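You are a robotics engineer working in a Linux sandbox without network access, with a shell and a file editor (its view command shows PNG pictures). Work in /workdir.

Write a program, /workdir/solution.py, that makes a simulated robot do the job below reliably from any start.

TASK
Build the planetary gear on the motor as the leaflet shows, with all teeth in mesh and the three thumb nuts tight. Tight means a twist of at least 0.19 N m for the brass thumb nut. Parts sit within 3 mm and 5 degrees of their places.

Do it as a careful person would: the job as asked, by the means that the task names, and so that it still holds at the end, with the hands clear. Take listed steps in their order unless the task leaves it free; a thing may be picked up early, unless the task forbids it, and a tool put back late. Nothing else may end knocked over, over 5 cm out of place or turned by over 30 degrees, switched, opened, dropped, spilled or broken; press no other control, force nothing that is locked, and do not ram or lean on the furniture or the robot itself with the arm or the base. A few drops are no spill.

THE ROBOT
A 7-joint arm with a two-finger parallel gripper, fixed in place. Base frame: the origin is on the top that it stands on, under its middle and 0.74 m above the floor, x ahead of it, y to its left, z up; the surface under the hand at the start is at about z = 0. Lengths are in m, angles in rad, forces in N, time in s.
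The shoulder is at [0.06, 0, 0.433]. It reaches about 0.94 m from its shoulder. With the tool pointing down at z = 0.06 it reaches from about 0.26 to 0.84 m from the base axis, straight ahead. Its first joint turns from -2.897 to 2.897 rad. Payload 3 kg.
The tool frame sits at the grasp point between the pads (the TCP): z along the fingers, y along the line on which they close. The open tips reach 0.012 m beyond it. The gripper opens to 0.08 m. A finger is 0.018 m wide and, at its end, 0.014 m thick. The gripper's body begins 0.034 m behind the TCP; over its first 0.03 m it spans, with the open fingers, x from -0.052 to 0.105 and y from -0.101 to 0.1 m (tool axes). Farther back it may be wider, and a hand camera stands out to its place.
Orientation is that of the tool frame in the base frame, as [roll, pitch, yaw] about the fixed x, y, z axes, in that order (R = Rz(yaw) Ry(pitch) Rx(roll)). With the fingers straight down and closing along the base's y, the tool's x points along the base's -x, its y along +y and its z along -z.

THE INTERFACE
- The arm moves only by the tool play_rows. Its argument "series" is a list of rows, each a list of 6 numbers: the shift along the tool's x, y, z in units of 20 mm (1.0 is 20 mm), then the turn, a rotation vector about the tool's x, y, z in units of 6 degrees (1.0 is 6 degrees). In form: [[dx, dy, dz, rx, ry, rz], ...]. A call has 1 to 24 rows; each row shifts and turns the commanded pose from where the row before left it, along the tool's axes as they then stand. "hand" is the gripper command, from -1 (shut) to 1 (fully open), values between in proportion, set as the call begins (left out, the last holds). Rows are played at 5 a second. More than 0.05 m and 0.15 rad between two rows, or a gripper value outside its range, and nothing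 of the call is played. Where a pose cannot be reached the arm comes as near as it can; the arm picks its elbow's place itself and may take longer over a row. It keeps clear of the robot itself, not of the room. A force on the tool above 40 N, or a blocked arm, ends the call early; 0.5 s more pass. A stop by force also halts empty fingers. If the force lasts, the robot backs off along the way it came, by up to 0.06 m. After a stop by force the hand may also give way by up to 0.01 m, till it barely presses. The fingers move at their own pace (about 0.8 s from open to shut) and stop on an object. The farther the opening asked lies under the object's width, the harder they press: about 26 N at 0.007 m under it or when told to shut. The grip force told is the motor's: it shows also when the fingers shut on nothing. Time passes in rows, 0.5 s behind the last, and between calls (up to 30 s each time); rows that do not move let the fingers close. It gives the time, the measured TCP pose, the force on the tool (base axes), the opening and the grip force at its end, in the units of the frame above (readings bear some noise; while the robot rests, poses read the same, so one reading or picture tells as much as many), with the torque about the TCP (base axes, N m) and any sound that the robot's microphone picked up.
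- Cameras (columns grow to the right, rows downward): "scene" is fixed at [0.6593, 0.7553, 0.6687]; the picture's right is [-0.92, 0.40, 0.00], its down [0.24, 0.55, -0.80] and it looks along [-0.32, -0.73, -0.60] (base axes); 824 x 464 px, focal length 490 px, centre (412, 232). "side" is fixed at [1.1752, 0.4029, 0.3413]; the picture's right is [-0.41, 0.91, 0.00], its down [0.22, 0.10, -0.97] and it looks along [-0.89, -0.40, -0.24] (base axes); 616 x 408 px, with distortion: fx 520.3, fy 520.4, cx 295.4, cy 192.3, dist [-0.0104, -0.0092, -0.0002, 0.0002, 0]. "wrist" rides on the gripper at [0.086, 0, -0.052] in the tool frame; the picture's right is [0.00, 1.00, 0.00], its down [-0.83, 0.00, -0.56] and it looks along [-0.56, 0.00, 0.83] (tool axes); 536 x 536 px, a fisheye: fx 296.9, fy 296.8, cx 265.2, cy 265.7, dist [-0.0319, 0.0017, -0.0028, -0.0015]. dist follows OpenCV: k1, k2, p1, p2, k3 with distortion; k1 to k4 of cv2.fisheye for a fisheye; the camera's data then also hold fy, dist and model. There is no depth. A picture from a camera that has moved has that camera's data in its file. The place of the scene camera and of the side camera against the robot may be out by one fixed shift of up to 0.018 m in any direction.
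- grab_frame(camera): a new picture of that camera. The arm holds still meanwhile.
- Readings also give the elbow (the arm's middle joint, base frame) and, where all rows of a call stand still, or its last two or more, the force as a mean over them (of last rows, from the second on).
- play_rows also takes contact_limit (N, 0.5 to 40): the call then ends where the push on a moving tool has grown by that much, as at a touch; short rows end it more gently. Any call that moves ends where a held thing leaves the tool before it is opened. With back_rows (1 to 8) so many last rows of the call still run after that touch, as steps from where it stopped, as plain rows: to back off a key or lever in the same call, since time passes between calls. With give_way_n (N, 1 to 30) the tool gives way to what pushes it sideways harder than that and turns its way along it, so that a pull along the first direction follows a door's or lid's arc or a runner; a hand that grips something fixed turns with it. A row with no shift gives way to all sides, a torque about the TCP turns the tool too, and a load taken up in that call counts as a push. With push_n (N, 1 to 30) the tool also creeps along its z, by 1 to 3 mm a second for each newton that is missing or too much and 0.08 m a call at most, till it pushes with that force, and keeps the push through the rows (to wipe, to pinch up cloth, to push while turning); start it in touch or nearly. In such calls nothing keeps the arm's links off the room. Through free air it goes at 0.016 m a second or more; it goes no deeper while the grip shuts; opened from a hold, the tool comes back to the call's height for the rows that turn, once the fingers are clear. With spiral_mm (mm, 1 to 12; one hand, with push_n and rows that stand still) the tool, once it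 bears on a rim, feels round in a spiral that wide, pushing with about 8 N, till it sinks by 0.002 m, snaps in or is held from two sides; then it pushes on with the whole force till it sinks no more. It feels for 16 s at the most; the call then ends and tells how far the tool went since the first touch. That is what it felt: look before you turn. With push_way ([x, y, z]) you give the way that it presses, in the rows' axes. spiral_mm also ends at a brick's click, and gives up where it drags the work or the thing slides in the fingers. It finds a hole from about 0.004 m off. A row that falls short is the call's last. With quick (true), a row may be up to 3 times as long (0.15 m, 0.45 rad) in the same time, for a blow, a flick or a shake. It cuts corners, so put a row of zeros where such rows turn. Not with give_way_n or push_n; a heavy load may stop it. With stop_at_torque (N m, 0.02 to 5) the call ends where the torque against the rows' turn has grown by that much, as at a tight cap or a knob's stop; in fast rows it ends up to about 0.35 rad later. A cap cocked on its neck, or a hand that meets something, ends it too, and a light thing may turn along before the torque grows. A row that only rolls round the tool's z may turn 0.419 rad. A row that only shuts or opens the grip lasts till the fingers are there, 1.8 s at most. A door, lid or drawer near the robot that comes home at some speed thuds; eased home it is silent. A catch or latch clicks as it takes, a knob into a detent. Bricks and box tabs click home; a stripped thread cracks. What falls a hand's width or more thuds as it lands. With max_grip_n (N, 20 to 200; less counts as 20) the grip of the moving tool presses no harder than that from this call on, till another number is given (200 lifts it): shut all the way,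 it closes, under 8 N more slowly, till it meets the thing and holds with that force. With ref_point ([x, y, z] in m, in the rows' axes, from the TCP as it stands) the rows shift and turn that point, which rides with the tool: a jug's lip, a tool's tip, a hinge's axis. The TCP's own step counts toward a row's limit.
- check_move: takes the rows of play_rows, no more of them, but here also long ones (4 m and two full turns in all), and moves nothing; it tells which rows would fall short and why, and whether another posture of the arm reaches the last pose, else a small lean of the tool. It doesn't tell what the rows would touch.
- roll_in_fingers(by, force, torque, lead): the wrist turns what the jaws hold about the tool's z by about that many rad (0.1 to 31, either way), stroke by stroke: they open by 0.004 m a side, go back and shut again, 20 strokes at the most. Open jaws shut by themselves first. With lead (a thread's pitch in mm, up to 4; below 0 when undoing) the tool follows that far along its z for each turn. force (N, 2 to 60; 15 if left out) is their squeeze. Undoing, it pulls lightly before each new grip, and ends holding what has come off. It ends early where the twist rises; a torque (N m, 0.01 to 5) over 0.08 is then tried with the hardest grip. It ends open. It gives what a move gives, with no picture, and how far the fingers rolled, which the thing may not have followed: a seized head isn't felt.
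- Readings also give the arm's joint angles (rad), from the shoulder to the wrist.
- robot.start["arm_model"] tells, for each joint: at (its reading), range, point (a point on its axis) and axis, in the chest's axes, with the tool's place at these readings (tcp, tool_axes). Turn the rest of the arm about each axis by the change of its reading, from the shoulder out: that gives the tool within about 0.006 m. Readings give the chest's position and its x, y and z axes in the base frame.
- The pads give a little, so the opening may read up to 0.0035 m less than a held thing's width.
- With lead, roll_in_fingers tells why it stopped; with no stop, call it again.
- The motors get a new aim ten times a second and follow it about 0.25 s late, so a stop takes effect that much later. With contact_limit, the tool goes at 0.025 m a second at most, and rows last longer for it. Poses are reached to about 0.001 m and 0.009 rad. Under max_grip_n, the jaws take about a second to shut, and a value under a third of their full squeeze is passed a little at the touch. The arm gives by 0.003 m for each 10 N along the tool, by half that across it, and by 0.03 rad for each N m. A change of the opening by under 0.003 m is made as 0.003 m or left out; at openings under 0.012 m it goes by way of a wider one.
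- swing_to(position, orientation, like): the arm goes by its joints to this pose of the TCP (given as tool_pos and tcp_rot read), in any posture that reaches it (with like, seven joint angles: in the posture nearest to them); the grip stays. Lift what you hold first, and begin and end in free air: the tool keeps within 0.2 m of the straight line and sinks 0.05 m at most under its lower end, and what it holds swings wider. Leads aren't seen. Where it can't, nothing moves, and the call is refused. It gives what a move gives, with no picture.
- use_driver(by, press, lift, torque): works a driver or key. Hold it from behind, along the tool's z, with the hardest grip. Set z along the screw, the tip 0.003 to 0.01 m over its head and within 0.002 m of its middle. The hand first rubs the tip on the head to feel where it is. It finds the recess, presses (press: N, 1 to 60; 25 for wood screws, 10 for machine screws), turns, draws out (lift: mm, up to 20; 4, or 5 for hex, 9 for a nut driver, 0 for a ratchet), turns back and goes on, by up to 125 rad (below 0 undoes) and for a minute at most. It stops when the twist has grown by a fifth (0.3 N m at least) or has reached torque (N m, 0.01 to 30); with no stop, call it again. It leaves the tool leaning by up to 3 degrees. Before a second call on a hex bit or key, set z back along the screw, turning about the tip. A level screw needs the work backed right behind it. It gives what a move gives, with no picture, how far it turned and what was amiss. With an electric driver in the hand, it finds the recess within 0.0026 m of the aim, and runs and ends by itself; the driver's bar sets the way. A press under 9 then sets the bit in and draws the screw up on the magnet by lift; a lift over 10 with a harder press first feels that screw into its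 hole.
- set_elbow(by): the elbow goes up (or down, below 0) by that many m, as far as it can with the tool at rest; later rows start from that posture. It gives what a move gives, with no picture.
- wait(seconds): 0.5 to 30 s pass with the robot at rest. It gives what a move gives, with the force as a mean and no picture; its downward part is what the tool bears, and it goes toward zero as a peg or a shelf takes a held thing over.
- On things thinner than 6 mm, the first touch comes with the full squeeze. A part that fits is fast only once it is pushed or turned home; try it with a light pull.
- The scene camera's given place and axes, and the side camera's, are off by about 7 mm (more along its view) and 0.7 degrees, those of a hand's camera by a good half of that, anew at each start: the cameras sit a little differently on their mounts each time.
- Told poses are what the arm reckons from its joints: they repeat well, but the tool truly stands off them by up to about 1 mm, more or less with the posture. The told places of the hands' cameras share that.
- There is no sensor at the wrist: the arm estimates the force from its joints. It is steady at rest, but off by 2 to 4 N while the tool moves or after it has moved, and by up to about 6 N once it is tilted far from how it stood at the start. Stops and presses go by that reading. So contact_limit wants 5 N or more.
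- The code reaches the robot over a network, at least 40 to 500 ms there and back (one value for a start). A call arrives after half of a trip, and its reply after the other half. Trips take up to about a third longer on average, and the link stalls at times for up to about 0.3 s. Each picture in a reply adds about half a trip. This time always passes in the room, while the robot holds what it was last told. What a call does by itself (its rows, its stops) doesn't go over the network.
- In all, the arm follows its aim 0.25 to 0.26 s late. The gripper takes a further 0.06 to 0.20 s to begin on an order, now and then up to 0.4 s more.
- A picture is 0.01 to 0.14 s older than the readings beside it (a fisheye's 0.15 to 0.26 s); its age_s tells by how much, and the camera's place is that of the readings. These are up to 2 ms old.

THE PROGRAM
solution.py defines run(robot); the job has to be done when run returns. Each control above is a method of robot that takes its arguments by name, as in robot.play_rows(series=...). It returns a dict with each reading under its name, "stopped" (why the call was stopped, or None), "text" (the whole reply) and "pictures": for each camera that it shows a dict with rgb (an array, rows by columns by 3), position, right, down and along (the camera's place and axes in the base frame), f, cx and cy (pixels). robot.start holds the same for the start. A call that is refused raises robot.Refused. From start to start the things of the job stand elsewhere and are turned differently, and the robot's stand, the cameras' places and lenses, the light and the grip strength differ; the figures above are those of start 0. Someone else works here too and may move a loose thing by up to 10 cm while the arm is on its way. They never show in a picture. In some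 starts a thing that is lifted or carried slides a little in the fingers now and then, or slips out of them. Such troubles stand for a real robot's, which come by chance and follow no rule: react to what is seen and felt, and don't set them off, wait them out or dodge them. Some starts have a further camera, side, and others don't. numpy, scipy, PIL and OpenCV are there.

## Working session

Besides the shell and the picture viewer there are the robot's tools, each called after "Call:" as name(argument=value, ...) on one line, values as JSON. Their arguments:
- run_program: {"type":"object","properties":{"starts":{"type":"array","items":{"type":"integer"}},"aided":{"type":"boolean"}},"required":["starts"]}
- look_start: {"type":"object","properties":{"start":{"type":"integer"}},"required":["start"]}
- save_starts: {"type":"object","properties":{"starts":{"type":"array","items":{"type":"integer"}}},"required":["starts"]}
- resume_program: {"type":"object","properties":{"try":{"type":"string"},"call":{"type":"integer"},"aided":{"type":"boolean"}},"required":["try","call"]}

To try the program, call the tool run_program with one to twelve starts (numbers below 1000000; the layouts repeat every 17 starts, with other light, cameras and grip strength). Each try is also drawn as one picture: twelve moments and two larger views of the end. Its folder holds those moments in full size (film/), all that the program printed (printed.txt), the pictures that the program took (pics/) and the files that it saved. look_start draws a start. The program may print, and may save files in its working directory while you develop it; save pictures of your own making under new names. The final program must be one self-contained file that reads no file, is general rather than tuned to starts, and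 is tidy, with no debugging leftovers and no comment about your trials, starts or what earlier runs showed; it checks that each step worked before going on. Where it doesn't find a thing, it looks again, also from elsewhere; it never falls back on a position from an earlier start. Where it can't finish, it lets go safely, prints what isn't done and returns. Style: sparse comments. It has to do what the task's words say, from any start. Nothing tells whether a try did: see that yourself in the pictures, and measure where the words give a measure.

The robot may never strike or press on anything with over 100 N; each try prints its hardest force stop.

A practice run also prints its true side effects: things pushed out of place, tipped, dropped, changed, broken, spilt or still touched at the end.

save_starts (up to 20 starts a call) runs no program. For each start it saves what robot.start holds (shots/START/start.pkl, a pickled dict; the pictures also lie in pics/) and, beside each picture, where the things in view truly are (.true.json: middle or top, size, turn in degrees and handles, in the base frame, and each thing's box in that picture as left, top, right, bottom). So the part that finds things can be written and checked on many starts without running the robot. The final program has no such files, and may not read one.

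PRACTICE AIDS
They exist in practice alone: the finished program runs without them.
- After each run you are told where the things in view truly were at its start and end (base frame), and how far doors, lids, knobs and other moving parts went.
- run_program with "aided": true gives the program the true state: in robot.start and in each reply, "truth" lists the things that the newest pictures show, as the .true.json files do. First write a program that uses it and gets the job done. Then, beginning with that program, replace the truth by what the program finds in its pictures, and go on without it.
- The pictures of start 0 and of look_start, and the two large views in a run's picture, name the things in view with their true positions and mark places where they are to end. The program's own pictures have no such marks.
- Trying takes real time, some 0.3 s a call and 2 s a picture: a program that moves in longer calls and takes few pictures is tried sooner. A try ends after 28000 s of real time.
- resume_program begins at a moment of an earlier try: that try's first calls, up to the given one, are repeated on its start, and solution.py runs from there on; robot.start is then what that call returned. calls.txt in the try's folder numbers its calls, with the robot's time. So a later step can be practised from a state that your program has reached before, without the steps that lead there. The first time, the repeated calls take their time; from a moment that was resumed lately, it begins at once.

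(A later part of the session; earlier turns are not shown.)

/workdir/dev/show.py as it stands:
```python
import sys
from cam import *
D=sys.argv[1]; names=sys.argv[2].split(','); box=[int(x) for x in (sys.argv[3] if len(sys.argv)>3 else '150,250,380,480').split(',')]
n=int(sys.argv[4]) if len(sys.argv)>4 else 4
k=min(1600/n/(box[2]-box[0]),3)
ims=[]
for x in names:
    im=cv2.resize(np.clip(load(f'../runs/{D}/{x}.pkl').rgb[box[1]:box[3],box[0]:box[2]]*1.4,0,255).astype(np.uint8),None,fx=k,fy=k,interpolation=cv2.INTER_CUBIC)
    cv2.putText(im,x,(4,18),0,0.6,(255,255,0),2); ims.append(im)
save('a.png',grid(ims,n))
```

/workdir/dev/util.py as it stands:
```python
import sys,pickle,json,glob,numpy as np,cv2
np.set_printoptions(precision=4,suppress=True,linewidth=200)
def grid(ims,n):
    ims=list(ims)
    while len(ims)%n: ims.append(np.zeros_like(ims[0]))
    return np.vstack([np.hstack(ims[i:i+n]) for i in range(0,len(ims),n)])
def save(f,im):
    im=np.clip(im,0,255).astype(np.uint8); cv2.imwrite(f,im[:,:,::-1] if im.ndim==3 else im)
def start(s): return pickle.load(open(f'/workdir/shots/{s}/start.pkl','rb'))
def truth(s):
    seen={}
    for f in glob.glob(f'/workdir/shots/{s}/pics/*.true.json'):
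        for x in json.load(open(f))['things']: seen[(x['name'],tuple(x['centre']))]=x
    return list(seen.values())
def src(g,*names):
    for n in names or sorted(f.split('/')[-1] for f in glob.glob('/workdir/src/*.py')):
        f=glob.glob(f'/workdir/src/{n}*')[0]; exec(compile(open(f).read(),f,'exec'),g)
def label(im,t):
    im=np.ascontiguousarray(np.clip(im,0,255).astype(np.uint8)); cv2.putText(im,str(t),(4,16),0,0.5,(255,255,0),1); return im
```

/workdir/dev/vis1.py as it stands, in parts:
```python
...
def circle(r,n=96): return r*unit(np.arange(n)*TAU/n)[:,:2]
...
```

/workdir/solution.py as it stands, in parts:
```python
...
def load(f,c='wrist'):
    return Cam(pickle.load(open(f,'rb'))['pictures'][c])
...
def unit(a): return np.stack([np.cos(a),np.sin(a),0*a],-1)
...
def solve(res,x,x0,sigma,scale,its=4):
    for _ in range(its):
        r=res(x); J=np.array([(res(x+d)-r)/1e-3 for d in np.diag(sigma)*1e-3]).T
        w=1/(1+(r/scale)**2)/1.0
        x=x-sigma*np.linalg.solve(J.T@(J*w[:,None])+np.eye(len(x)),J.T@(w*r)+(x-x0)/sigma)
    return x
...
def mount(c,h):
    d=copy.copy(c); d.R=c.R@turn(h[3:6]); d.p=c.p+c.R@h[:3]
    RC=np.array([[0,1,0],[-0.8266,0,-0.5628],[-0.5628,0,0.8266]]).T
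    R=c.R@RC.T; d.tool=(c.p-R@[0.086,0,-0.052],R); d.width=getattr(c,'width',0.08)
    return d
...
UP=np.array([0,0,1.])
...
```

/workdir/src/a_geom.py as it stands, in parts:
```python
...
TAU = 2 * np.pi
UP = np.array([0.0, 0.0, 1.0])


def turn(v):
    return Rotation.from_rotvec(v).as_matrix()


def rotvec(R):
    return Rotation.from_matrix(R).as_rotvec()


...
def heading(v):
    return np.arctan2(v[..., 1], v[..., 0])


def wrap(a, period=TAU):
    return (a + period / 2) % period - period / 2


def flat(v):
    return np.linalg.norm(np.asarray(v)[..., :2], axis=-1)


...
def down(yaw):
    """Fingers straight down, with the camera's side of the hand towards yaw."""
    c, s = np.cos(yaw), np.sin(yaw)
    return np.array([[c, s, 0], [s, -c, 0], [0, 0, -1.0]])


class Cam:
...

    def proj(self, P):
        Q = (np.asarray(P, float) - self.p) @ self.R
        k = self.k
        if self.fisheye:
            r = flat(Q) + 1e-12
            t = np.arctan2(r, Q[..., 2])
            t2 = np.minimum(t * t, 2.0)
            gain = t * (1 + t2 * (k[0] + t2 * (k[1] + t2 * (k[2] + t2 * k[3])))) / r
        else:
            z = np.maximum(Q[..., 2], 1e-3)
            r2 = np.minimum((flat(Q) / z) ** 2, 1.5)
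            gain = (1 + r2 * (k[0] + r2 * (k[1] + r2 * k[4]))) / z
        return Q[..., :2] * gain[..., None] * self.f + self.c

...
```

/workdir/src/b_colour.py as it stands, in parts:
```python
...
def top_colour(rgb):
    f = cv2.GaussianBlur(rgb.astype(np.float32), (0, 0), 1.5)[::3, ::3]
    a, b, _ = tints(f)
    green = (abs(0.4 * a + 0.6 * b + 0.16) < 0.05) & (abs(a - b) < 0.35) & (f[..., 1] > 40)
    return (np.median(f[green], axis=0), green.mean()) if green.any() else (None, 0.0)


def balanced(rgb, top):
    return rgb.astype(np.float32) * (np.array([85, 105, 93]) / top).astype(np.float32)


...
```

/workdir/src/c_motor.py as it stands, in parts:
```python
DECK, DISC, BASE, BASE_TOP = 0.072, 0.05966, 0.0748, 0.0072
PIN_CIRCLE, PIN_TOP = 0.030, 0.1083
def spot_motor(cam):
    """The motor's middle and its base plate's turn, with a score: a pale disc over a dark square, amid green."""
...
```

```bash
cd /workdir/dev; python3 - <<'E'
from util import *
d=start(0); 
for k,v in d['arm_model'].items(): print(k,np.array(v).tolist())
print(d['text'][:1500])
for s in range(34): print(s,start(s)['joint angles'],start(s)['tcp_rot'],start(s)['chest position'])
E
```

```text
at [-0.69935, -0.31451, -0.011, 2.57715, -0.00436, 0.87895, -0.70738]
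range [[-2.86234, 2.86234], [-1.72788, 1.72788], [-2.86234, 2.86234], [0.10472, 3.03687], [-2.86234, 2.86234], [-0.57596, 3.12414], [-3.64774, 2.07694]]
point [[0.06, 0.0, 0.0], [0.06, 0.0, 0.0], [-0.0148, 0.0629, 0.3005], [0.0446, 0.0117, 0.3261], [0.3092, -0.2148, 0.1446], [0.3092, -0.2148, 0.1446], [0.3762, -0.272, 0.0376]]
axis [[0.0, 0.0, 1.0], [0.6438, 0.7652, 0.0], [-0.2367, 0.1991, 0.9509], [0.6517, 0.7585, 0.0034], [0.5855, -0.5002, -0.638], [0.6496, 0.7603, 0.0], [0.0001, 0.0, -1.0]]
slides [False, False, False, False, False, False, False]
tcp [0.3762, -0.272, -0.0624]
tool_axes [[-1.0, -0.0004, -0.0001], [-0.0004, 1.0, 0.0], [0.0001, 0.0, -1.0]]
t: 0.0
tool_pos: [0.3763, -0.2719, 0.3707]
tcp_rot: [3.141, 0.0, 3.142]
ft_force: [0.0, 0.0, 0.0]
torque: [0.0, 0.0, 0.0]
gripper_width: 0.0799
gripper_force: 0.0
joint angles: [-0.7, -0.314, -0.01, 2.578, -0.003, 0.88, -0.707]
elbow: [0.0451, 0.012, 0.7589]
chest position: [-0.0, -0.0001, 0.4332]
chest axes: [[1.0, 0.0, 0.0], [0.0, 1.0, 0.0], [0.0, 0.0, 1.0]]
0 [-0.7, -0.314, -0.01, 2.578, -0.003, 0.88, -0.707] [3.141, 0.0, 3.142] [-0.0, -0.0001, 0.4332]
1 [0.009, -0.215, -0.003, 2.599, 0.0, 0.756, 0.005] [3.142, 0.002, -3.141] [0.0002, 0.0001, 0.4331]
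2 [0.567, 0.033, 0.007, 2.334, 0.0, 0.775, 0.574] [3.142, 0.0, 3.141] [-0.0001, 0.0001, 0.4332]
3 [1.593, 0.07, -0.005, 2.206, 0.0, 0.866, 1.588] [-3.142, 0.0, -3.141] [0.0001, 0.0001, 0.4331]
4 [0.134, -0.119, -0.166, 2.632, -0.033, 0.628, -0.002] [-3.141, 0.0, -3.141] [-0.0, 0.0, 0.433]
5 [0.721, 0.051, 0.003, 2.318, -0.002, 0.775, 0.726] [-3.14, 0.0, 3.139] [0.0001, 0.0, 0.4329]
6 [1.094, -0.192, 0.016, 2.569, 0.005, 0.764, 1.108] [-3.141, 0.0, 3.141] [0.0001, 0.0001, 0.433]
7 [0.709, -0.457, 0.009, 2.641, 0.007, 0.956, 0.714] [3.14, -0.002, 3.14] [0.0001, 0.0001, 0.433]
8 [1.03, -0.428, 0.714, 2.656, 0.368, 0.852, 1.45] [-3.141, 0.0, 3.14] [0.0001, 0.0001, 0.4329]
9 [0.815, -0.25, 0.033, 2.484, 0.01, 0.908, 0.841] [3.14, 0.002, 3.142] [-0.0001, 0.0001, 0.4331]
10 [0.463, 0.026, 0.005, 2.344, 0.0, 0.771, 0.468] [-3.142, 0.0, -3.142] [0.0001, 0.0, 0.433]
11 [1.243, -0.103, 0.068, 2.381, 0.009, 0.866, 1.304] [3.141, 0.0, -3.142] [0.0, -0.0001, 0.4328]
12 [0.609, -0.016, 0.007, 2.3, 0.002, 0.855, 0.614] [3.14, 0.002, 3.142] [0.0001, -0.0, 0.433]
13 [1.054, -0.133, 0.639, 2.62, 0.134, 0.634, 1.58] [-3.142, 0.0, 3.141] [0.0001, 0.0, 0.433]
14 [-1.159, -0.459, -0.019, 2.658, -0.01, 0.942, -1.169] [-3.142, 0.0, 3.142] [-0.0002, 0.0, 0.433]
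15 [0.267, -0.253, 0.042, 2.599, 0.016, 0.798, 0.298] [3.141, -0.002, 3.14] [-0.0001, -0.0001, 0.4329]
16 [0.927, -0.08, 0.04, 2.522, 0.005, 0.7, 0.963] [3.141, 0.0, 3.141] [0.0, 0.0001, 0.4329]
17 [0.312, -0.557, 0.024, 2.779, 0.017, 0.922, 0.325] [3.142, 0.0, 3.142] [0.0001, 0.0001, 0.4329]
18 [0.873, -0.494, 0.009, 2.74, 0.005, 0.895, 0.878] [3.141, 0.0, -3.142] [0.0001, -0.0002, 0.433]
19 [0.342, -0.265, 0.044, 2.571, 0.016, 0.838, 0.374] [-3.141, 0.0, -3.141] [0.0, 0.0, 0.4328]
20 [1.293, -0.126, 0.054, 2.611, 0.012, 0.656, 1.339] [-3.141, 0.0, 3.14] [0.0001, -0.0, 0.433]
21 [1.335, -0.393, 0.023, 2.604, 0.01, 0.93, 1.349] [3.141, 0.0, -3.141] [0.0001, 0.0001, 0.4329]
22 [1.386, 0.105, 0.002, 2.246, 0.0, 0.789, 1.389] [3.14, 0.0, 3.14] [-0.0, -0.0001, 0.4331]
23 [0.304, -0.117, 0.049, 2.618, 0.009, 0.639, 0.346] [3.142, 0.0, 3.14] [-0.0002, -0.0001, 0.433]
24 [1.107, -0.099, 0.061, 2.433, 0.009, 0.808, 1.161] [3.142, 0.0, 3.141] [0.0001, 0.0, 0.4328]
25 [0.653, 0.096, 0.014, 2.344, -0.002, 0.705, 0.67] [-3.14, -0.002, 3.141] [-0.0, 0.0, 0.4331]
26 [-0.742, -0.002, -0.003, 2.431, 0.0, 0.714, -0.744] [3.142, 0.0, -3.142] [-0.0, 0.0002, 0.4331]
27 [1.117, -0.346, 0.023, 2.583, 0.012, 0.904, 1.133] [3.141, -0.002, 3.14] [0.0, 0.0001, 0.4331]
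28 [-0.007, -0.206, -0.003, 2.602, -0.002, 0.745, -0.009] [3.142, 0.002, 3.142] [-0.0, 0.0002, 0.4332]
29 [1.237, -0.291, 0.03, 2.7, 0.012, 0.733, 1.262] [-3.14, 0.0, 3.136] [-0.0, 0.0001, 0.4329]
30 [1.176, -0.375, 0.023, 2.594, 0.01, 0.925, 1.19] [-3.141, 0.0, -3.141] [-0.0001, 0.0, 0.433]
31 [-0.827, -0.155, -0.002, 2.529, -0.002, 0.766, -0.829] [-3.14, 0.0, -3.14] [-0.0003, -0.0001, 0.433]
32 [1.285, -0.422, 0.03, 2.66, 0.016, 0.906, 1.304] [-3.14, 0.0, 3.141] [-0.0001, 0.0, 0.4329]
33 [-0.201, -0.555, -0.003, 2.747, -0.003, 0.949, -0.202] [3.141, 0.0, -3.14] [0.0001, 0.0002, 0.433]
```

```bash
cd /workdir/dev; python3 show.py 004_start0 m0,m1,m2,m3,m4,m5,m6,m7,m8,m9,m10 0,0,536,536 4
```

```text
(no output)
```

View /workdir/dev/a.png

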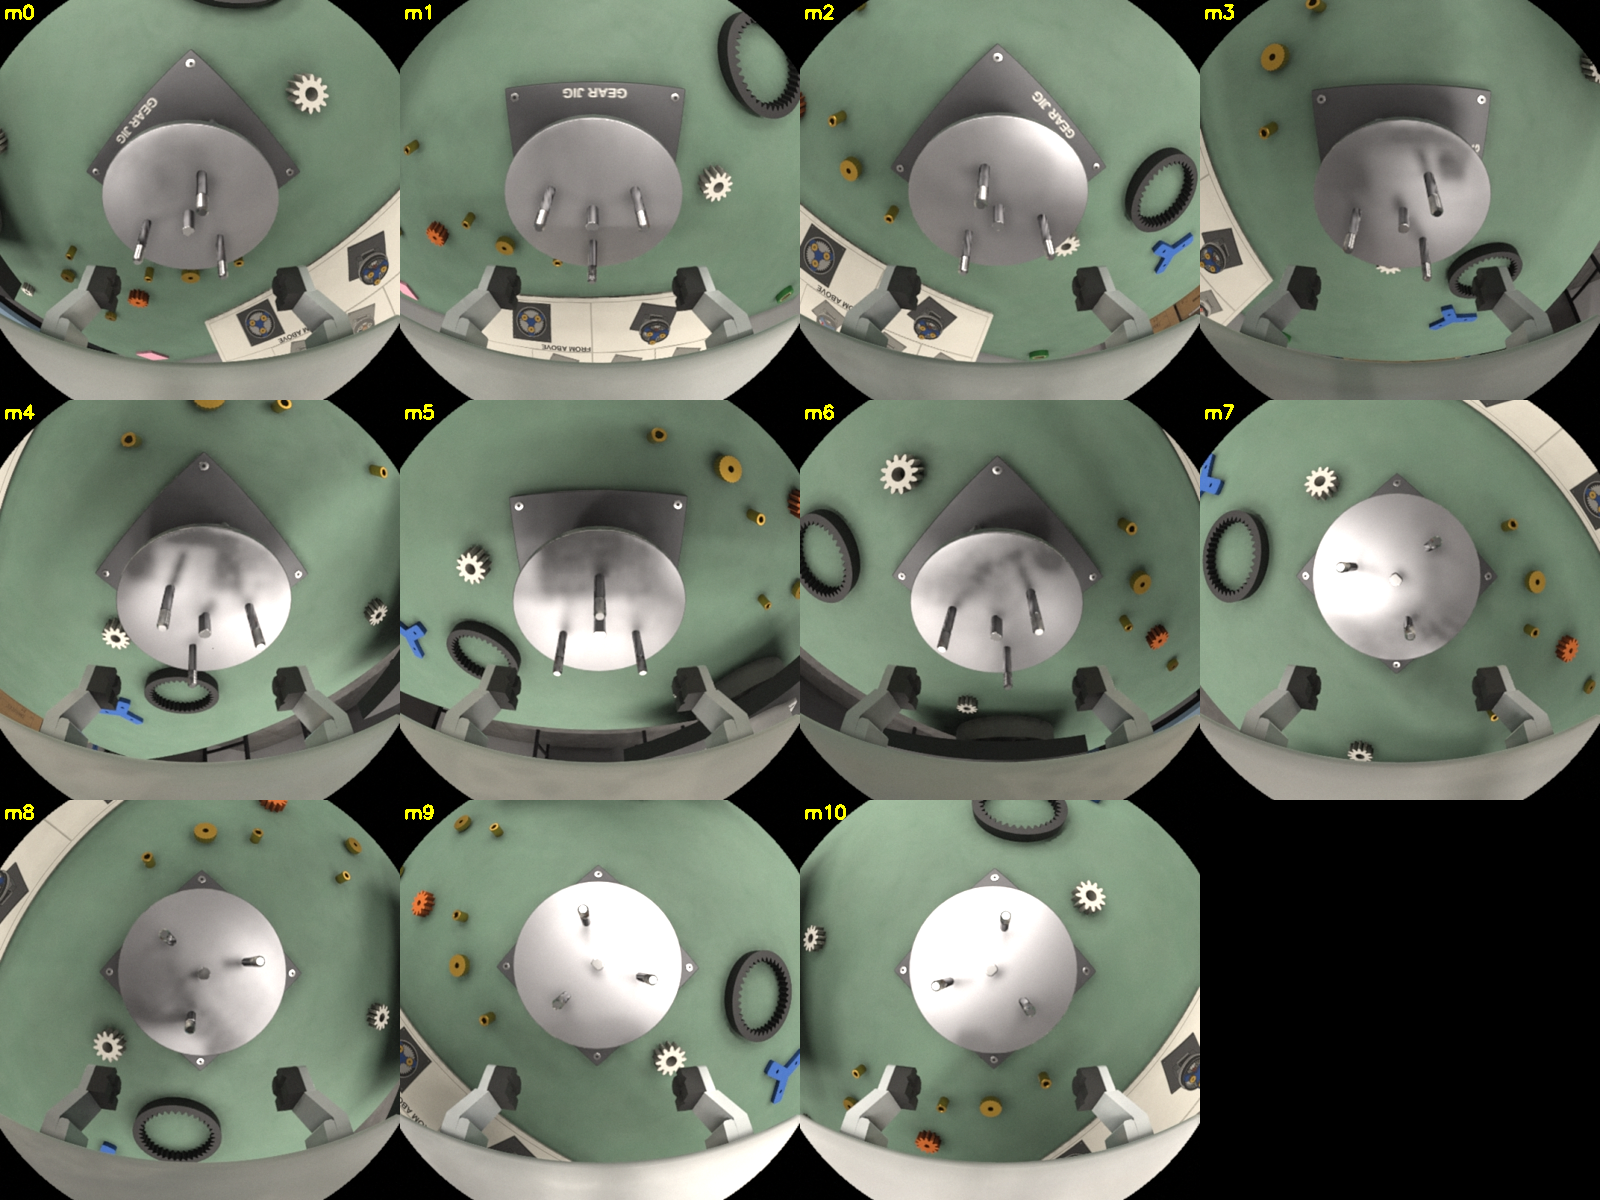

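```bash
cd /workdir/dev; cat > t.py <<'E'
from util import *
M={0:(.406,.016),1:(.37,.262),2:(.37,.334),3:(.232,.41),4:(.438,.192),5:(.23,.408),6:(.37,.264),7:(.41,.302),8:(.404,.442),9:(.402,-.026),10:(.402,.274),11:(.434,.192),12:(.178,.456),13:(.088,.478),14:(.452,-.172),15:(.408,.232),16:(.398,.27)}
col={'brass bush':(255,255,0),'brass thumb nut':(200,140,0),'sun gear':(255,60,0),'planet gear':(255,255,255),'ring gear':(0,0,0),'retainer':(0,80,255)}
ims=[]
for s in range(17):
    im=np.full((330,330,3),(90,120,95),np.uint8); k=220; f=lambda p:(int(110+p[0]*k),int(200-p[1]*k))
    cv2.rectangle(im,f((-.21,-.135)),f((.14,.21)),(40,40,40),-1); cv2.circle(im,f((.06,0)),3,(255,255,255),-1)
    cv2.circle(im,f(M[s]),int(.075*k),(150,150,150),-1)
    T={}
    for t in truth(s)+truth(s+17): T[(t['name'],tuple(t['centre']))]=t
    for t in T.values():
        if t['name']=='leaflet':
            a=np.radians(t['yaw']); u=np.array([np.cos(a),np.sin(a)]); v=np.array([-u[1],u[0]]); c=np.array(t['centre'][:2])
            cv2.polylines(im,[np.array([f(c+u*i*.21+v*j*.0965) for i,j in((1,1),(1,-1),(-1,-1),(-1,1))])],True,(255,255,255))
        else: cv2.circle(im,f(t['centre']),max(2,int(t['size'][0]/2*k)),col[t['name']],-1)
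    P=[t for t in T.values() if t['name']!='leaflet']
    D=[np.hypot(*(np.array(t['centre'][:2])-M[s])) for t in P]
    gap=min(np.hypot(*(np.array(a['centre'])-b['centre'])[:2])-a['size'][0]/2-b['size'][0]/2 for i,a in enumerate(P) for b in P[:i])
    print(s,len(T),'dist',round(min(D),3),round(max(D),3),'gap',round(gap,3),'tilt',max(t['tilt'] for t in P))
    ims.append(label(im,s))
save('a.png',grid(ims,5))
E
python3 t.py
```

```text
0 16 dist 0.126 0.476 gap -0.033 tilt 0
1 14 dist 0.116 0.4 gap -0.033 tilt 0
2 12 dist 0.154 0.376 gap 0.037 tilt 0
3 13 dist 0.097 0.392 gap 0.034 tilt 0
4 13 dist 0.119 0.405 gap 0.036 tilt 0
5 13 dist 0.112 0.357 gap 0.029 tilt 0
6 13 dist 0.127 0.397 gap 0.031 tilt 0
7 13 dist 0.12 0.359 gap 0.046 tilt 0
8 13 dist 0.115 0.377 gap 0.028 tilt 0
9 15 dist 0.171 0.416 gap -0.033 tilt 0
10 13 dist 0.128 0.379 gap 0.053 tilt 0
11 14 dist 0.138 0.366 gap -0.024 tilt 0
12 16 dist 0.118 0.334 gap -0.033 tilt 0
13 13 dist 0.118 0.384 gap 0.026 tilt 0
14 16 dist 0.132 0.421 gap -0.111 tilt 0
15 13 dist 0.125 0.391 gap 0.032 tilt 0
16 20 dist 0.141 0.461 gap -0.033 tilt 0
```

View /workdir/dev/a.png

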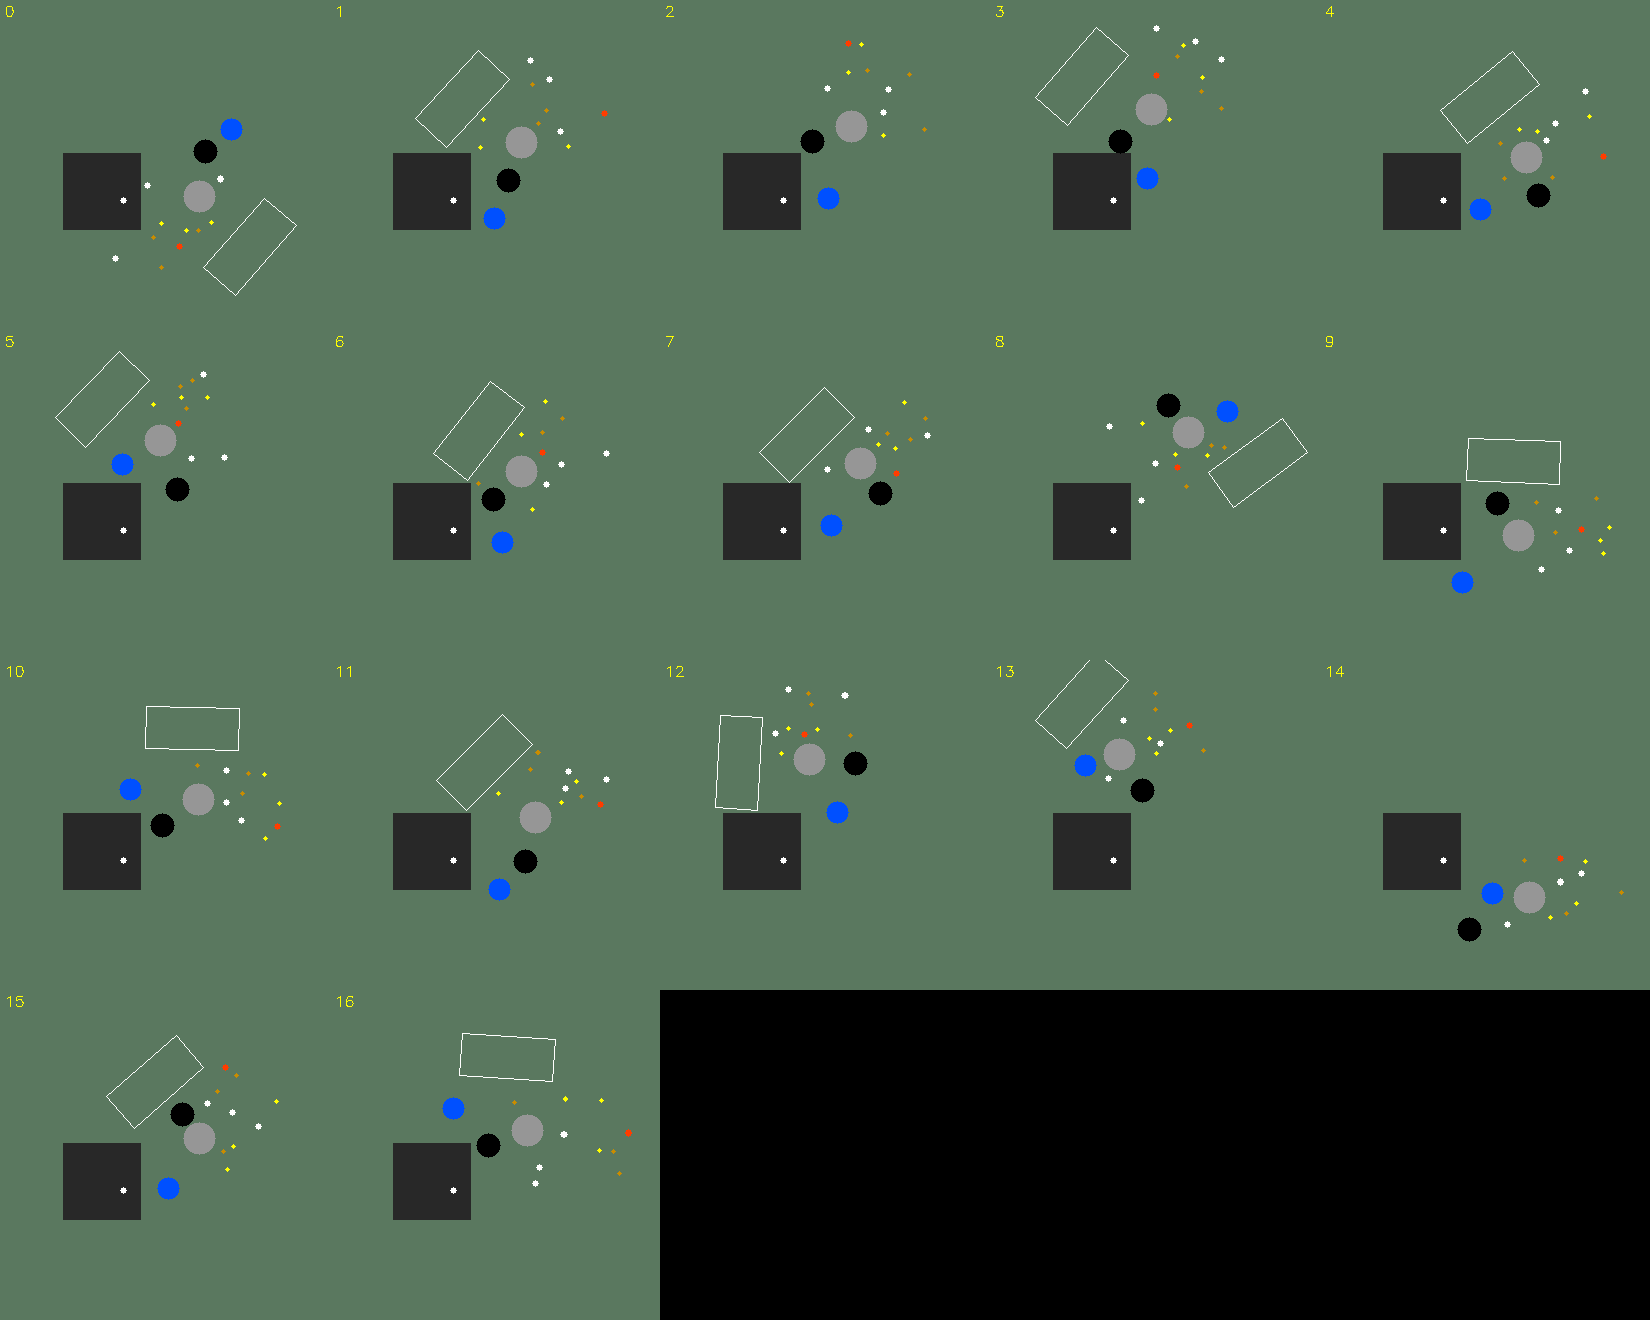

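```bash
cd /workdir; cat > src/d_arm.py <<'E'


class Trouble(Exception):
    pass


class Chain:
    """The arm's kinematics."""

    def __init__(self, start):
        model, chest = start['arm_model'], np.array(start['chest position'])
        self.zero = np.array(model['at'])
        self.low, self.high = np.array(model['range']).T + [[0.03], [-0.03]]
        self.low[6] += 0.2
        self.high[6] -= 0.2
        self.points = np.array(model['point']) + chest
        self.axes = np.array(model['axis']) / np.linalg.norm(model['axis'], axis=1)[:, None]
        self.skew = np.array([np.cross(np.eye(3), a) for a in self.axes])
        self.tcp = np.array(model['tcp']) + chest
        self.tool = Rotation.from_matrix(np.array(model['tool_axes']).T).as_matrix()
        self.shoulder = self.points[0]

    def pose(self, q):
        d = (q - self.zero)[:, None, None]
        steps = np.eye(3) + np.sin(d) * self.skew + (1 - np.cos(d)) * (self.skew @ self.skew)
        R, t, points, axes = np.eye(3), np.zeros(3), [], []
        for S, p, a in zip(steps, self.points, self.axes):
            points.append(R @ p + t)
            axes.append(R @ a)
            R, t = R @ S, t + R @ (p - S @ p)
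        return R @ self.tcp + t, R @ self.tool, np.array(points), np.array(axes)

    def joints(self, p, R, q=None):
        """Joint angles for a pose, elbow up, or None."""
        if q is None:
            azimuth = heading(p - self.shoulder)
            roll = wrap(azimuth + TAU / 4 - heading(R[:, 1]) + TAU / 8) - TAU / 8
            bend = np.interp(flat(p - self.shoulder), (0.25, 0.5, 0.8), (2.9, 2.3, 1.0))
            q = np.array([azimuth, 0.6, 0, bend, 0, np.pi - 0.6 - bend, roll])
        q = np.clip(q, self.low, self.high)
        for _ in range(30):
            now, B, points, axes = self.pose(q)
            error = np.r_[p - now, 0.3 * rotvec(R @ B.T)]
            if np.linalg.norm(error) < 2e-4:
                return q
            ease = np.array([1, 1, 0.2, 1, 0.7, 1, 1])
            for _ in range(2):
                J = np.r_[np.cross(axes, now - points).T, 0.3 * axes.T] * ease
                step = ease * (J.T @ np.linalg.solve(J @ J.T + 1e-5 * np.eye(6), error))
                stuck = (q <= self.low) & (step < 0) | (q >= self.high) & (step > 0)
                if not stuck.any():
                    break
                ease = ease * ~stuck
            q = np.clip(q + step * min(1, 0.4 / (abs(step).max() + 1e-9)), self.low, self.high)
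        return None


class Arm:
    """Moves to poses in the base frame; aim is the commanded pose, p and R the measured one."""

    def __init__(self, robot):
        self.robot = robot
        self.chain = Chain(robot.start)
        self.read(robot.start)
        self.aim = self.p, self.R
        self.mount = np.zeros(6)
        self.top = None

    def read(self, reply):
        self.reply = reply
        self.p = np.array(reply['tool_pos'])
        self.R = Rotation.from_euler('xyz', reply['tcp_rot']).as_matrix()
        self.q = np.array(reply['joint angles'])
        self.width = reply['gripper_width']
        if reply.get('stopped'):
            self.aim = self.p, self.R
        return reply.get('stopped')

    def rows(self, poses, step=0.04, angle=0.14):
        p0, R0 = self.aim
        rows = []
        for p, R in poses:
            spin = rotvec(R0.T @ R)
            n = int(max(1, np.ceil(np.linalg.norm(p - p0) / step), np.ceil(np.linalg.norm(spin) / angle)))
            for k in range(n):
                shift = (R0 @ turn(spin * k / n)).T @ (p - p0)
                rows.append((np.r_[shift / 0.02, spin / np.radians(6)] / n).tolist())
            p0, R0 = p, R
        return rows

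    def follow(self, poses, step=0.04, rest=1, width=None, **options):
        """Straight lines through the poses. Returns why the arm stopped early, or None."""
        rows = self.rows(poses, step) + [[0.0] * 6] * rest
        self.aim = poses[-1] if poses else self.aim
        if width is not None:
            options['hand'] = float(np.clip(width / 0.04 - 1, -1, 1))
        for i in range(0, len(rows), 24):
            stopped = self.read(self.robot.play_rows(series=rows[i:i + 24], **options))
            if stopped:
                return stopped
        return None

    def go(self, p, R=None, **options):
        return self.follow([(np.array(p, float), self.aim[1] if R is None else R)], **options)

    def grip(self, width):
        self.follow([], rest=3, width=width)

    def swing(self, p, R, q):
        self.aim = p, R
        orientation = Rotation.from_matrix(R).as_euler('xyz').tolist()
        return self.read(self.robot.swing_to(position=p.tolist(), orientation=orientation, like=q.tolist()))

    def look(self):
        cam = Cam(self.robot.grab_frame(camera='wrist')['pictures']['wrist'])
        top, share = top_colour(cam.rgb)
        if self.top is None or share > 0.3:
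            self.top = top
        cam.prepare(self.top)
        cam.told = cam.p
        cam.tool, cam.width = (self.p, cam.R @ CAMERA_AXES.T), self.width
        return cam.mounted(self.mount)
E
python3 - <<'E'
import re
s=open('/workdir/src/a_geom.py').read()
s=s.replace('''UP = np.array([0.0, 0.0, 1.0])
''','''UP = np.array([0.0, 0.0, 1.0])
CAMERA_PLACE = np.array([0.0864, 0.0, -0.0523])
CAMERA_AXES = np.array([[0, 1, 0], [-0.82658, 0, -0.56282], [-0.56282, 0, 0.82658]]).T
''')
s=s.replace('''    def proj(self, P):''','''    def prepare(self, top):
        self.img = self.rgb.astype(np.float32)
        if top is not None:
            self.img *= np.array([85, 105, 93]) / top
        self.chroma = self.img @ np.float32([-0.7, 1, -0.3])

    def mounted(self, mount, shift=0.0):
        """This wrist picture with the camera's true seat on the hand: a shift and a turn in its own axes."""
        p, R = self.tool
        cam = copy.copy(self)
        cam.p = p + R @ (CAMERA_PLACE + CAMERA_AXES @ mount[:3]) + shift
        cam.R = R @ CAMERA_AXES @ turn(mount[3:])
        return cam

    def proj(self, P):''')
open('/workdir/src/a_geom.py','w').write(s)
s=open('/workdir/src/b_colour.py').read()
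s=re.sub(r"def balanced.*?\n\n\n","",s,flags=re.S)
open('/workdir/src/b_colour.py','w').write(s)
E
cat > dev/rec.py <<'E'


import pickle as _pk, traceback as _tb
class _Rec:
    def __init__(s, robot):
        s._r = robot; s.start = robot.start; s.Refused = robot.Refused; s.n = 0; s.last = robot.start; s.log = open('log.txt', 'w'); s.tag = ''
        _pk.dump({k: v for k, v in robot.start.items()}, open('start.pkl', 'wb'))
    def __getattr__(s, name):
        f = getattr(s._r, name)
        def call(**kw):
            s.n += 1
            who = '>'.join(x.name for x in _tb.extract_stack()[:-1] if x.filename.endswith('solution.py') and x.name not in ('run', '_main', 'follow', 'go', '<module>'))
            try: d = f(**kw)
            except Exception as e:
                s.log.write(f'{s.n} {name} {who} REFUSED {e}\n'); s.log.flush(); raise
            if name == 'grab_frame':
                pics = {k: dict(v, rgb=cv2.imencode('.png', v['rgb'])[1]) for k, v in d['pictures'].items()}
                _pk.dump({'pictures': pics, 'arm': {k: v for k, v in s.last.items() if k != 'pictures'}, 'truth': d.get('truth'), 'who': who}, open(f'p{s.n:04d}.pkl', 'wb'))
                s.log.write(f'{s.n} PIC {who}\n')
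            elif name == 'check_move':
                s.log.write(f'{s.n} check {who} {d["text"][:200]!r}\n')
            else:
                s.last = d
                o = {k: v for k, v in kw.items() if k not in ('series', 'position', 'orientation', 'like')}
                extra = {k: v for k, v in d.items() if k not in ('t', 'tool_pos', 'tcp_rot', 'ft_force', 'torque', 'gripper_width', 'gripper_force', 'joint angles', 'elbow', 'chest position', 'chest axes', 'pictures', 'stopped', 'text', 'truth', 'mean force') and not k.startswith('joints allow')}
                s.log.write(f"{s.n} t{d['t']} {name[:5]} {who} n{len(kw.get('series', []))} {o} p{(np.array(d['tool_pos']) * 1000).round(1).tolist()} r{d['tcp_rot']} F{d.get('mean force', d['ft_force'])} T{d['torque']} w{d['gripper_width']} g{d['gripper_force']} {(d['stopped'] or '')[:110]} {extra or ''}\n")
            s.log.flush()
            return d
        return call
_main = run
def run(robot):
    global REC
    np.set_printoptions(precision=4, suppress=True, linewidth=200)
    REC = _Rec(robot)
    _main(REC)
def dbg(*a):
    REC.log.write('   # ' + ' '.join(str(x) for x in a) + '\n'); REC.log.flush()
E
cat >> dev/util.py <<'E'
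def pic(f):
    d=pickle.load(open(f,'rb'))
    for v in d['pictures'].values(): v['rgb']=cv2.imdecode(v['rgb'],1)
    return d
def wrist(g,f,mount=np.zeros(6),top=None):
    d=pic(f); cam=g['Cam'](d['pictures']['wrist']); t,share=g['top_colour'](cam.rgb); cam.prepare(t if top is None else top); cam.told=cam.p
    cam.tool=(np.array(d['arm']['tool_pos']),cam.R@g['CAMERA_AXES'].T); cam.width=d['arm']['gripper_width']; cam.d=d
    return cam.mounted(mount)
def rundir(n): return glob.glob(f'/workdir/runs/{int(n):03d}_*')[0]
def pics(n,who=''): return [f for f in sorted(glob.glob(rundir(n)+'/p0*.pkl')) if who in pickle.load(open(f,'rb'))['who']]
E
cat > dev/t.py <<'E'
from util import *
import time
src(globals())
ch=Chain(start(0))
t=time.time()
for p,yaw,lean in [((.24,0,.018),0,0),((.3,0,.018),np.pi,0),((.26,0,.06),np.pi,0),((.17,.067,.018),0,-.56),((.17,.067,.018),0.55,-.56),((.3,0,.18),np.pi,0),((.35,0,.18),np.pi,0),((.84,0,.06),np.pi,0),((.82,0,.06),np.pi,0),((.88,0,.02),np.pi,-.3),((.88,0,.02),np.pi,.3),((.4,0,.35),np.pi/2,0),((.4,0,.35),0,0),((.4,0,.05),np.pi/2,.5)]:
    print(p,yaw,lean,ch.joints(np.array(p),down(yaw)@turn([0,lean,0])))
print(time.time()-t)
E
cd dev; python3 t.py
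```

```text
(0.24, 0, 0.018) 0 0 None
(0.3, 0, 0.018) 3.141592653589793 0 None
(0.26, 0, 0.06) 3.141592653589793 0 None
(0.17, 0.067, 0.018) 0 -0.56 [-0.0304  0.7613  0.0749  2.8957 -0.5957  0.0557 -2.4988]
(0.17, 0.067, 0.018) 0.55 -0.56 [ 0.5505  0.7114 -0.0005  2.9115  0.0029  0.0788 -3.1445]
(0.3, 0, 0.18) 3.141592653589793 0 None
(0.35, 0, 0.18) 3.141592653589793 0 None
(0.84, 0, 0.06) 3.141592653589793 0 [ 0.0002  1.388  -0.      0.7655 -0.0001  0.9881  0.0002]
(0.82, 0, 0.06) 3.141592653589793 0 [ 0.0002  1.2544 -0.      1.0216 -0.0001  0.8657  0.0002]
(0.88, 0, 0.02) 3.141592653589793 -0.3 [ 0.0002  1.561  -0.      0.6465 -0.0002  0.6342  0.0003]
(0.88, 0, 0.02) 3.141592653589793 0.3 None
(0.4, 0, 0.35) 1.5707963267948966 0 [ 0.0003 -0.5409  0.      2.8271  0.      0.8555  1.5711]
(0.4, 0, 0.35) 0 0 [ 0.0003 -0.541   0.      2.8271  0.      0.8555 -3.1412]
(0.4, 0, 0.05) 1.5707963267948966 0.5 [-1.1988  0.9024  0.5965  2.6148 -0.8932  0.1127  1.7576]
0.29106783866882324
```

```bash
cd /workdir; python3 - <<'E'
s=open('/workdir/src/d_arm.py').read()
old=s[s.index("    def joints(self, p, R, q=None):"):s.index("        q = np.clip(q, self.low, self.high)\n        for _ in range(30)")]
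new='''    def joints(self, p, R):
        """Joint angles for a pose, elbow up, or None. Near the base the wrist has to turn aside."""
        azimuth, reach = heading(p - self.shoulder), flat(p - self.shoulder)
        bend = np.interp(reach, (0.25, 0.5, 0.8), (2.9, 2.3, 1.0))
        for twist in (0, 1, -1) if reach < 0.4 else (0,):
            roll = wrap(azimuth + TAU * 3 / 8 - heading(R[:, 1]) - twist) - TAU / 8
            q = self.near(p, R, np.array([azimuth + 0.3 * twist, 0.6, 0, bend, twist, np.pi - 0.6 - bend, roll]))
            if q is not None:
                return q
        return None

    def near(self, p, R, q):
'''
s=s.replace(old,new)
open('/workdir/src/d_arm.py','w').write(s)
E
cat > src/b_edges.py <<'E'


def edges(cam, image, P, T, reach, rising=False):
    """Seeks an edge across each model point: its pixel, the normal there and its strength."""
    uv = cam.proj(P)
    t = cam.proj(P + T * 1e-4) - uv
    t /= flat(t)[:, None] + 1e-12
    n = np.c_[-t[:, 1], t[:, 0]]
    s = np.arange(-reach - 1.25, reach + 1.26, 0.25)
    profile = 0
    for k in (-0.8, 0, 0.8):
        g = (uv[:, None] + n[:, None] * s[None, :, None] + t[:, None] * k).astype(np.float32)
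        profile = profile + cv2.remap(image, g[..., 0], g[..., 1], cv2.INTER_CUBIC) / 3
    slope, s = profile[:, 6:] - profile[:, :-6], s[3:-3]
    if not rising:
        slope = np.linalg.norm(slope, axis=2)
    peak = (slope[:, 1:-1] >= slope[:, 2:]) & (slope[:, 1:-1] > slope[:, :-2])
    score = np.where(peak, slope[:, 1:-1] * np.exp(-0.5 * (s[1:-1] / reach) ** 2), -1)
    i, j = np.arange(len(P)), np.argmax(score, 1) + 1
    a, b, c = slope[i, j - 1], slope[i, j], slope[i, j + 1]
    offset = s[j] + 0.25 * np.clip(0.5 * (a - c) / (a - 2 * b + c - 1e-9), -1, 1)
    return uv + n * offset[:, None], n, np.where(score.max(1) > 0, b, 0)


def crosses(A, B, low, high):
    """Whether the segments from A to B pass through a box."""
    t0, t1 = (np.array(low) - A) / (B - A + 1e-12), (np.array(high) - A) / (B - A + 1e-12)
    return np.maximum(np.minimum(t0, t1).max(-1), 0) < np.minimum(np.maximum(t0, t1).min(-1), 1)


def in_sight(cam, P):
    uv = cam.proj(P)
    seen = ((uv > 6) & (uv < np.array(cam.rgb.shape[1::-1]) - 6)).all(-1)
    if cam.tool is None:
        return seen
    seen &= (flat(uv - cam.c) < 285) & (uv[..., 1] < 470 - ((uv[..., 0] - cam.c[0]) / 265) ** 2 * 70)
    p, R = cam.tool
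    A, B, w = (cam.p - p) @ R, (P - p) @ R, cam.width / 2
    for side in ([1, 1, 1], [1, -1, 1]):
        seen &= ~crosses(A * side, B * side, (-0.0105, w - 0.001, -0.012), (0.0105, w + 0.016, 0.013))
        seen &= ~crosses(A * side, B * side, (-0.012, w + 0.007, -0.04), (0.012, w + 0.03, -0.005))
    return seen


def fit(model, x0, sigma, reaches):
    """Fits model(x), a list of (camera, points, tangents, outline mask, sight mask), to the pictures' edges.
    Outline points are sought as the border of the green top. Returns x and the share of points that agree."""
    x0, sigma = np.array(x0, float), np.array(sigma, float)
    x = x0
    for reach in reaches:
        found, total = [], 0
        for cam, P, T, outline, seen in model(x):
            uv, n, strength = edges(cam, cam.img, P, T, reach)
            good = strength > 8
            if outline.any():
                uv[outline], _, rise = edges(cam, cam.chroma, P[outline], T[outline], reach, rising=True)
                good[outline] = rise > 3.5
            seen = seen & in_sight(cam, P)
            found.append((good & seen, uv, n))
            total += seen.sum()

        def residual(x):
            return np.concatenate([((m[0].proj(m[1]) - uv) * n).sum(1)[ok] for m, (ok, uv, n) in zip(model(x), found)])

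        for _ in range(3):
            r = residual(x)
            J = np.array([(residual(x + d) - r) / 1e-3 for d in np.diag(sigma) * 1e-3]).T
            w = 1 / (1 + (r / max(0.4, reach / 4)) ** 2)
            x = x - sigma * np.linalg.solve(J.T @ (J * w[:, None]) + np.eye(len(x)), J.T @ (w * r) + (x - x0) / sigma)
    return x, (abs(residual(x)) < 0.8).sum() / max(total, 20)
E
cat >> src/c_motor.py <<'E'


def posts(cam, feet, radius, heights):
    """Both side lines of upright cylinders, as points and tangents."""
    P, T = [], []
    for foot in feet:
        across = unit(heading(cam.p - foot) + TAU / 4)
        for side in (1, -1):
            P.append(foot + side * radius * across + np.outer(heights, UP))
            T.append(np.outer(0 * heights + side, UP))
    return np.vstack(P), np.vstack(T)


def motor_edges(cam, centre, yaw, pin_angle=None):
    centre = at(centre, 0.0)
    a = np.arange(90) * TAU / 90
    rim = centre + DISC * unit(a) + DECK * UP
    P, T, seen = [rim], [unit(a + TAU / 4)], [((cam.p - rim) * unit(a)).sum(1) < 0]
    for side in yaw + np.arange(4) * TAU / 4:
        facing = (cam.p - centre) @ unit(side) > BASE
        line = centre + BASE * unit(side) + np.outer(np.linspace(-0.066, 0.066, 24), unit(side + TAU / 4))
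        line[:, 2] = 0.0 if facing else BASE_TOP
        clear = True
        for z, radius in ((0.1, 0.058), (DECK, 0.063), (0.06, 0.063), (0.035, 0.05)):
            clear &= flat(cam.p + (line - cam.p) * (z - cam.p[2]) / (line[0, 2] - cam.p[2]) - centre) > radius
        P, T, seen = P + [line], T + [unit(np.full(24, side + TAU / 4))], seen + [clear]
    outline = np.ones(186, bool)
    if pin_angle is not None:
        feet = centre + PIN_CIRCLE * unit(pin_angle + np.arange(3) * TAU / 3)
        sides, along = posts(cam, feet, 0.00293, np.linspace(0.078, 0.106, 12))
        P, T, seen = P + [sides], T + [along], seen + [flat(sides - cam.p) > 0.03]
        outline = np.r_[outline, np.zeros(len(sides), bool)]
    return cam, np.vstack(P), np.vstack(T), outline, np.concatenate(seen)
E
cat > dev/build.sh <<'E'
#!/bin/bash
# build.sh [extra.py]: the sources, an optional experiment, and the recorder
cd /workdir; cat src/*.py $1 dev/rec.py > solution.py; python3 -m py_compile solution.py && wc -l solution.py
E
chmod +x dev/build.sh
cat > dev/e1.py <<'E'


def run(robot):
    arm = Arm(robot)
    cam = Cam(robot.start['pictures']['scene']); cam.prepare(top_colour(cam.rgb)[0])
    score, c, yaw = spot_motor(cam); dbg('scene', score, c, yaw)
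    arm.follow([(at(arm.p, max(arm.p[2], 0.35)), arm.R), (at(c, 0.35), arm.R)])
    az = heading(c - arm.chain.shoulder)
    def visit(p, R):
        q = arm.chain.joints(p, R); dbg('q', q)
        arm.swing(p, R, q); arm.follow([], rest=1)
        return arm.look()
    for k in (180, 90, 270, 360):
        cam = visit(at(c, 0.35), down(az + np.radians(k)))
    cam.prepare(arm.top)
    score, c, yaw = spot_motor(cam); dbg('wrist', score, c, yaw)
    for k, z, back in ((360, 0.2, 0.0), (360, 0.14, 0), (270, 0.14, 0), (180, 0.14, 0), (90, 0.14, 0), (135, 0.14, 0.05), (225, 0.14, 0.05), (315, 0.14, 0.02)):
        R = down(az + np.radians(k))
        visit(at(c, z) - back * R[:, 0], R)
E
dev/build.sh dev/e1.py; cd dev; python3 t.py
```

```text
466 solution.py
(0.24, 0, 0.018) 0 0 None
(0.3, 0, 0.018) 3.141592653589793 0 None
(0.26, 0, 0.06) 3.141592653589793 0 None
(0.17, 0.067, 0.018) 0 -0.56 [-0.0304  0.7613  0.0749  2.8957 -0.5957  0.0557 -2.4988]
(0.17, 0.067, 0.018) 0.55 -0.56 [ 0.5505  0.7114 -0.0005  2.9115  0.0029  0.0788 -3.1445]
(0.3, 0, 0.18) 3.141592653589793 0 None
(0.35, 0, 0.18) 3.141592653589793 0 [ 1.9196  0.2116 -1.645   2.9879  0.9036  0.27   -0.6126]
(0.84, 0, 0.06) 3.141592653589793 0 [ 0.0002  1.388  -0.      0.7655 -0.0001  0.9881  0.0002]
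(0.82, 0, 0.06) 3.141592653589793 0 [ 0.0002  1.2544 -0.      1.0216 -0.0001  0.8657  0.0002]
(0.88, 0, 0.02) 3.141592653589793 -0.3 [ 0.0002  1.561  -0.      0.6465 -0.0002  0.6342  0.0003]
(0.88, 0, 0.02) 3.141592653589793 0.3 None
(0.4, 0, 0.35) 1.5707963267948966 0 [ 0.0003 -0.5409  0.      2.8271  0.      0.8555  1.5711]
(0.4, 0, 0.35) 0 0 [ 0.0003 -0.541   0.      2.8271  0.      0.8555 -3.1412]
(0.4, 0, 0.05) 1.5707963267948966 0.5 [-1.1988  0.9024  0.5965  2.6148 -0.8932  0.1127  1.7576]
0.617750883102417
```

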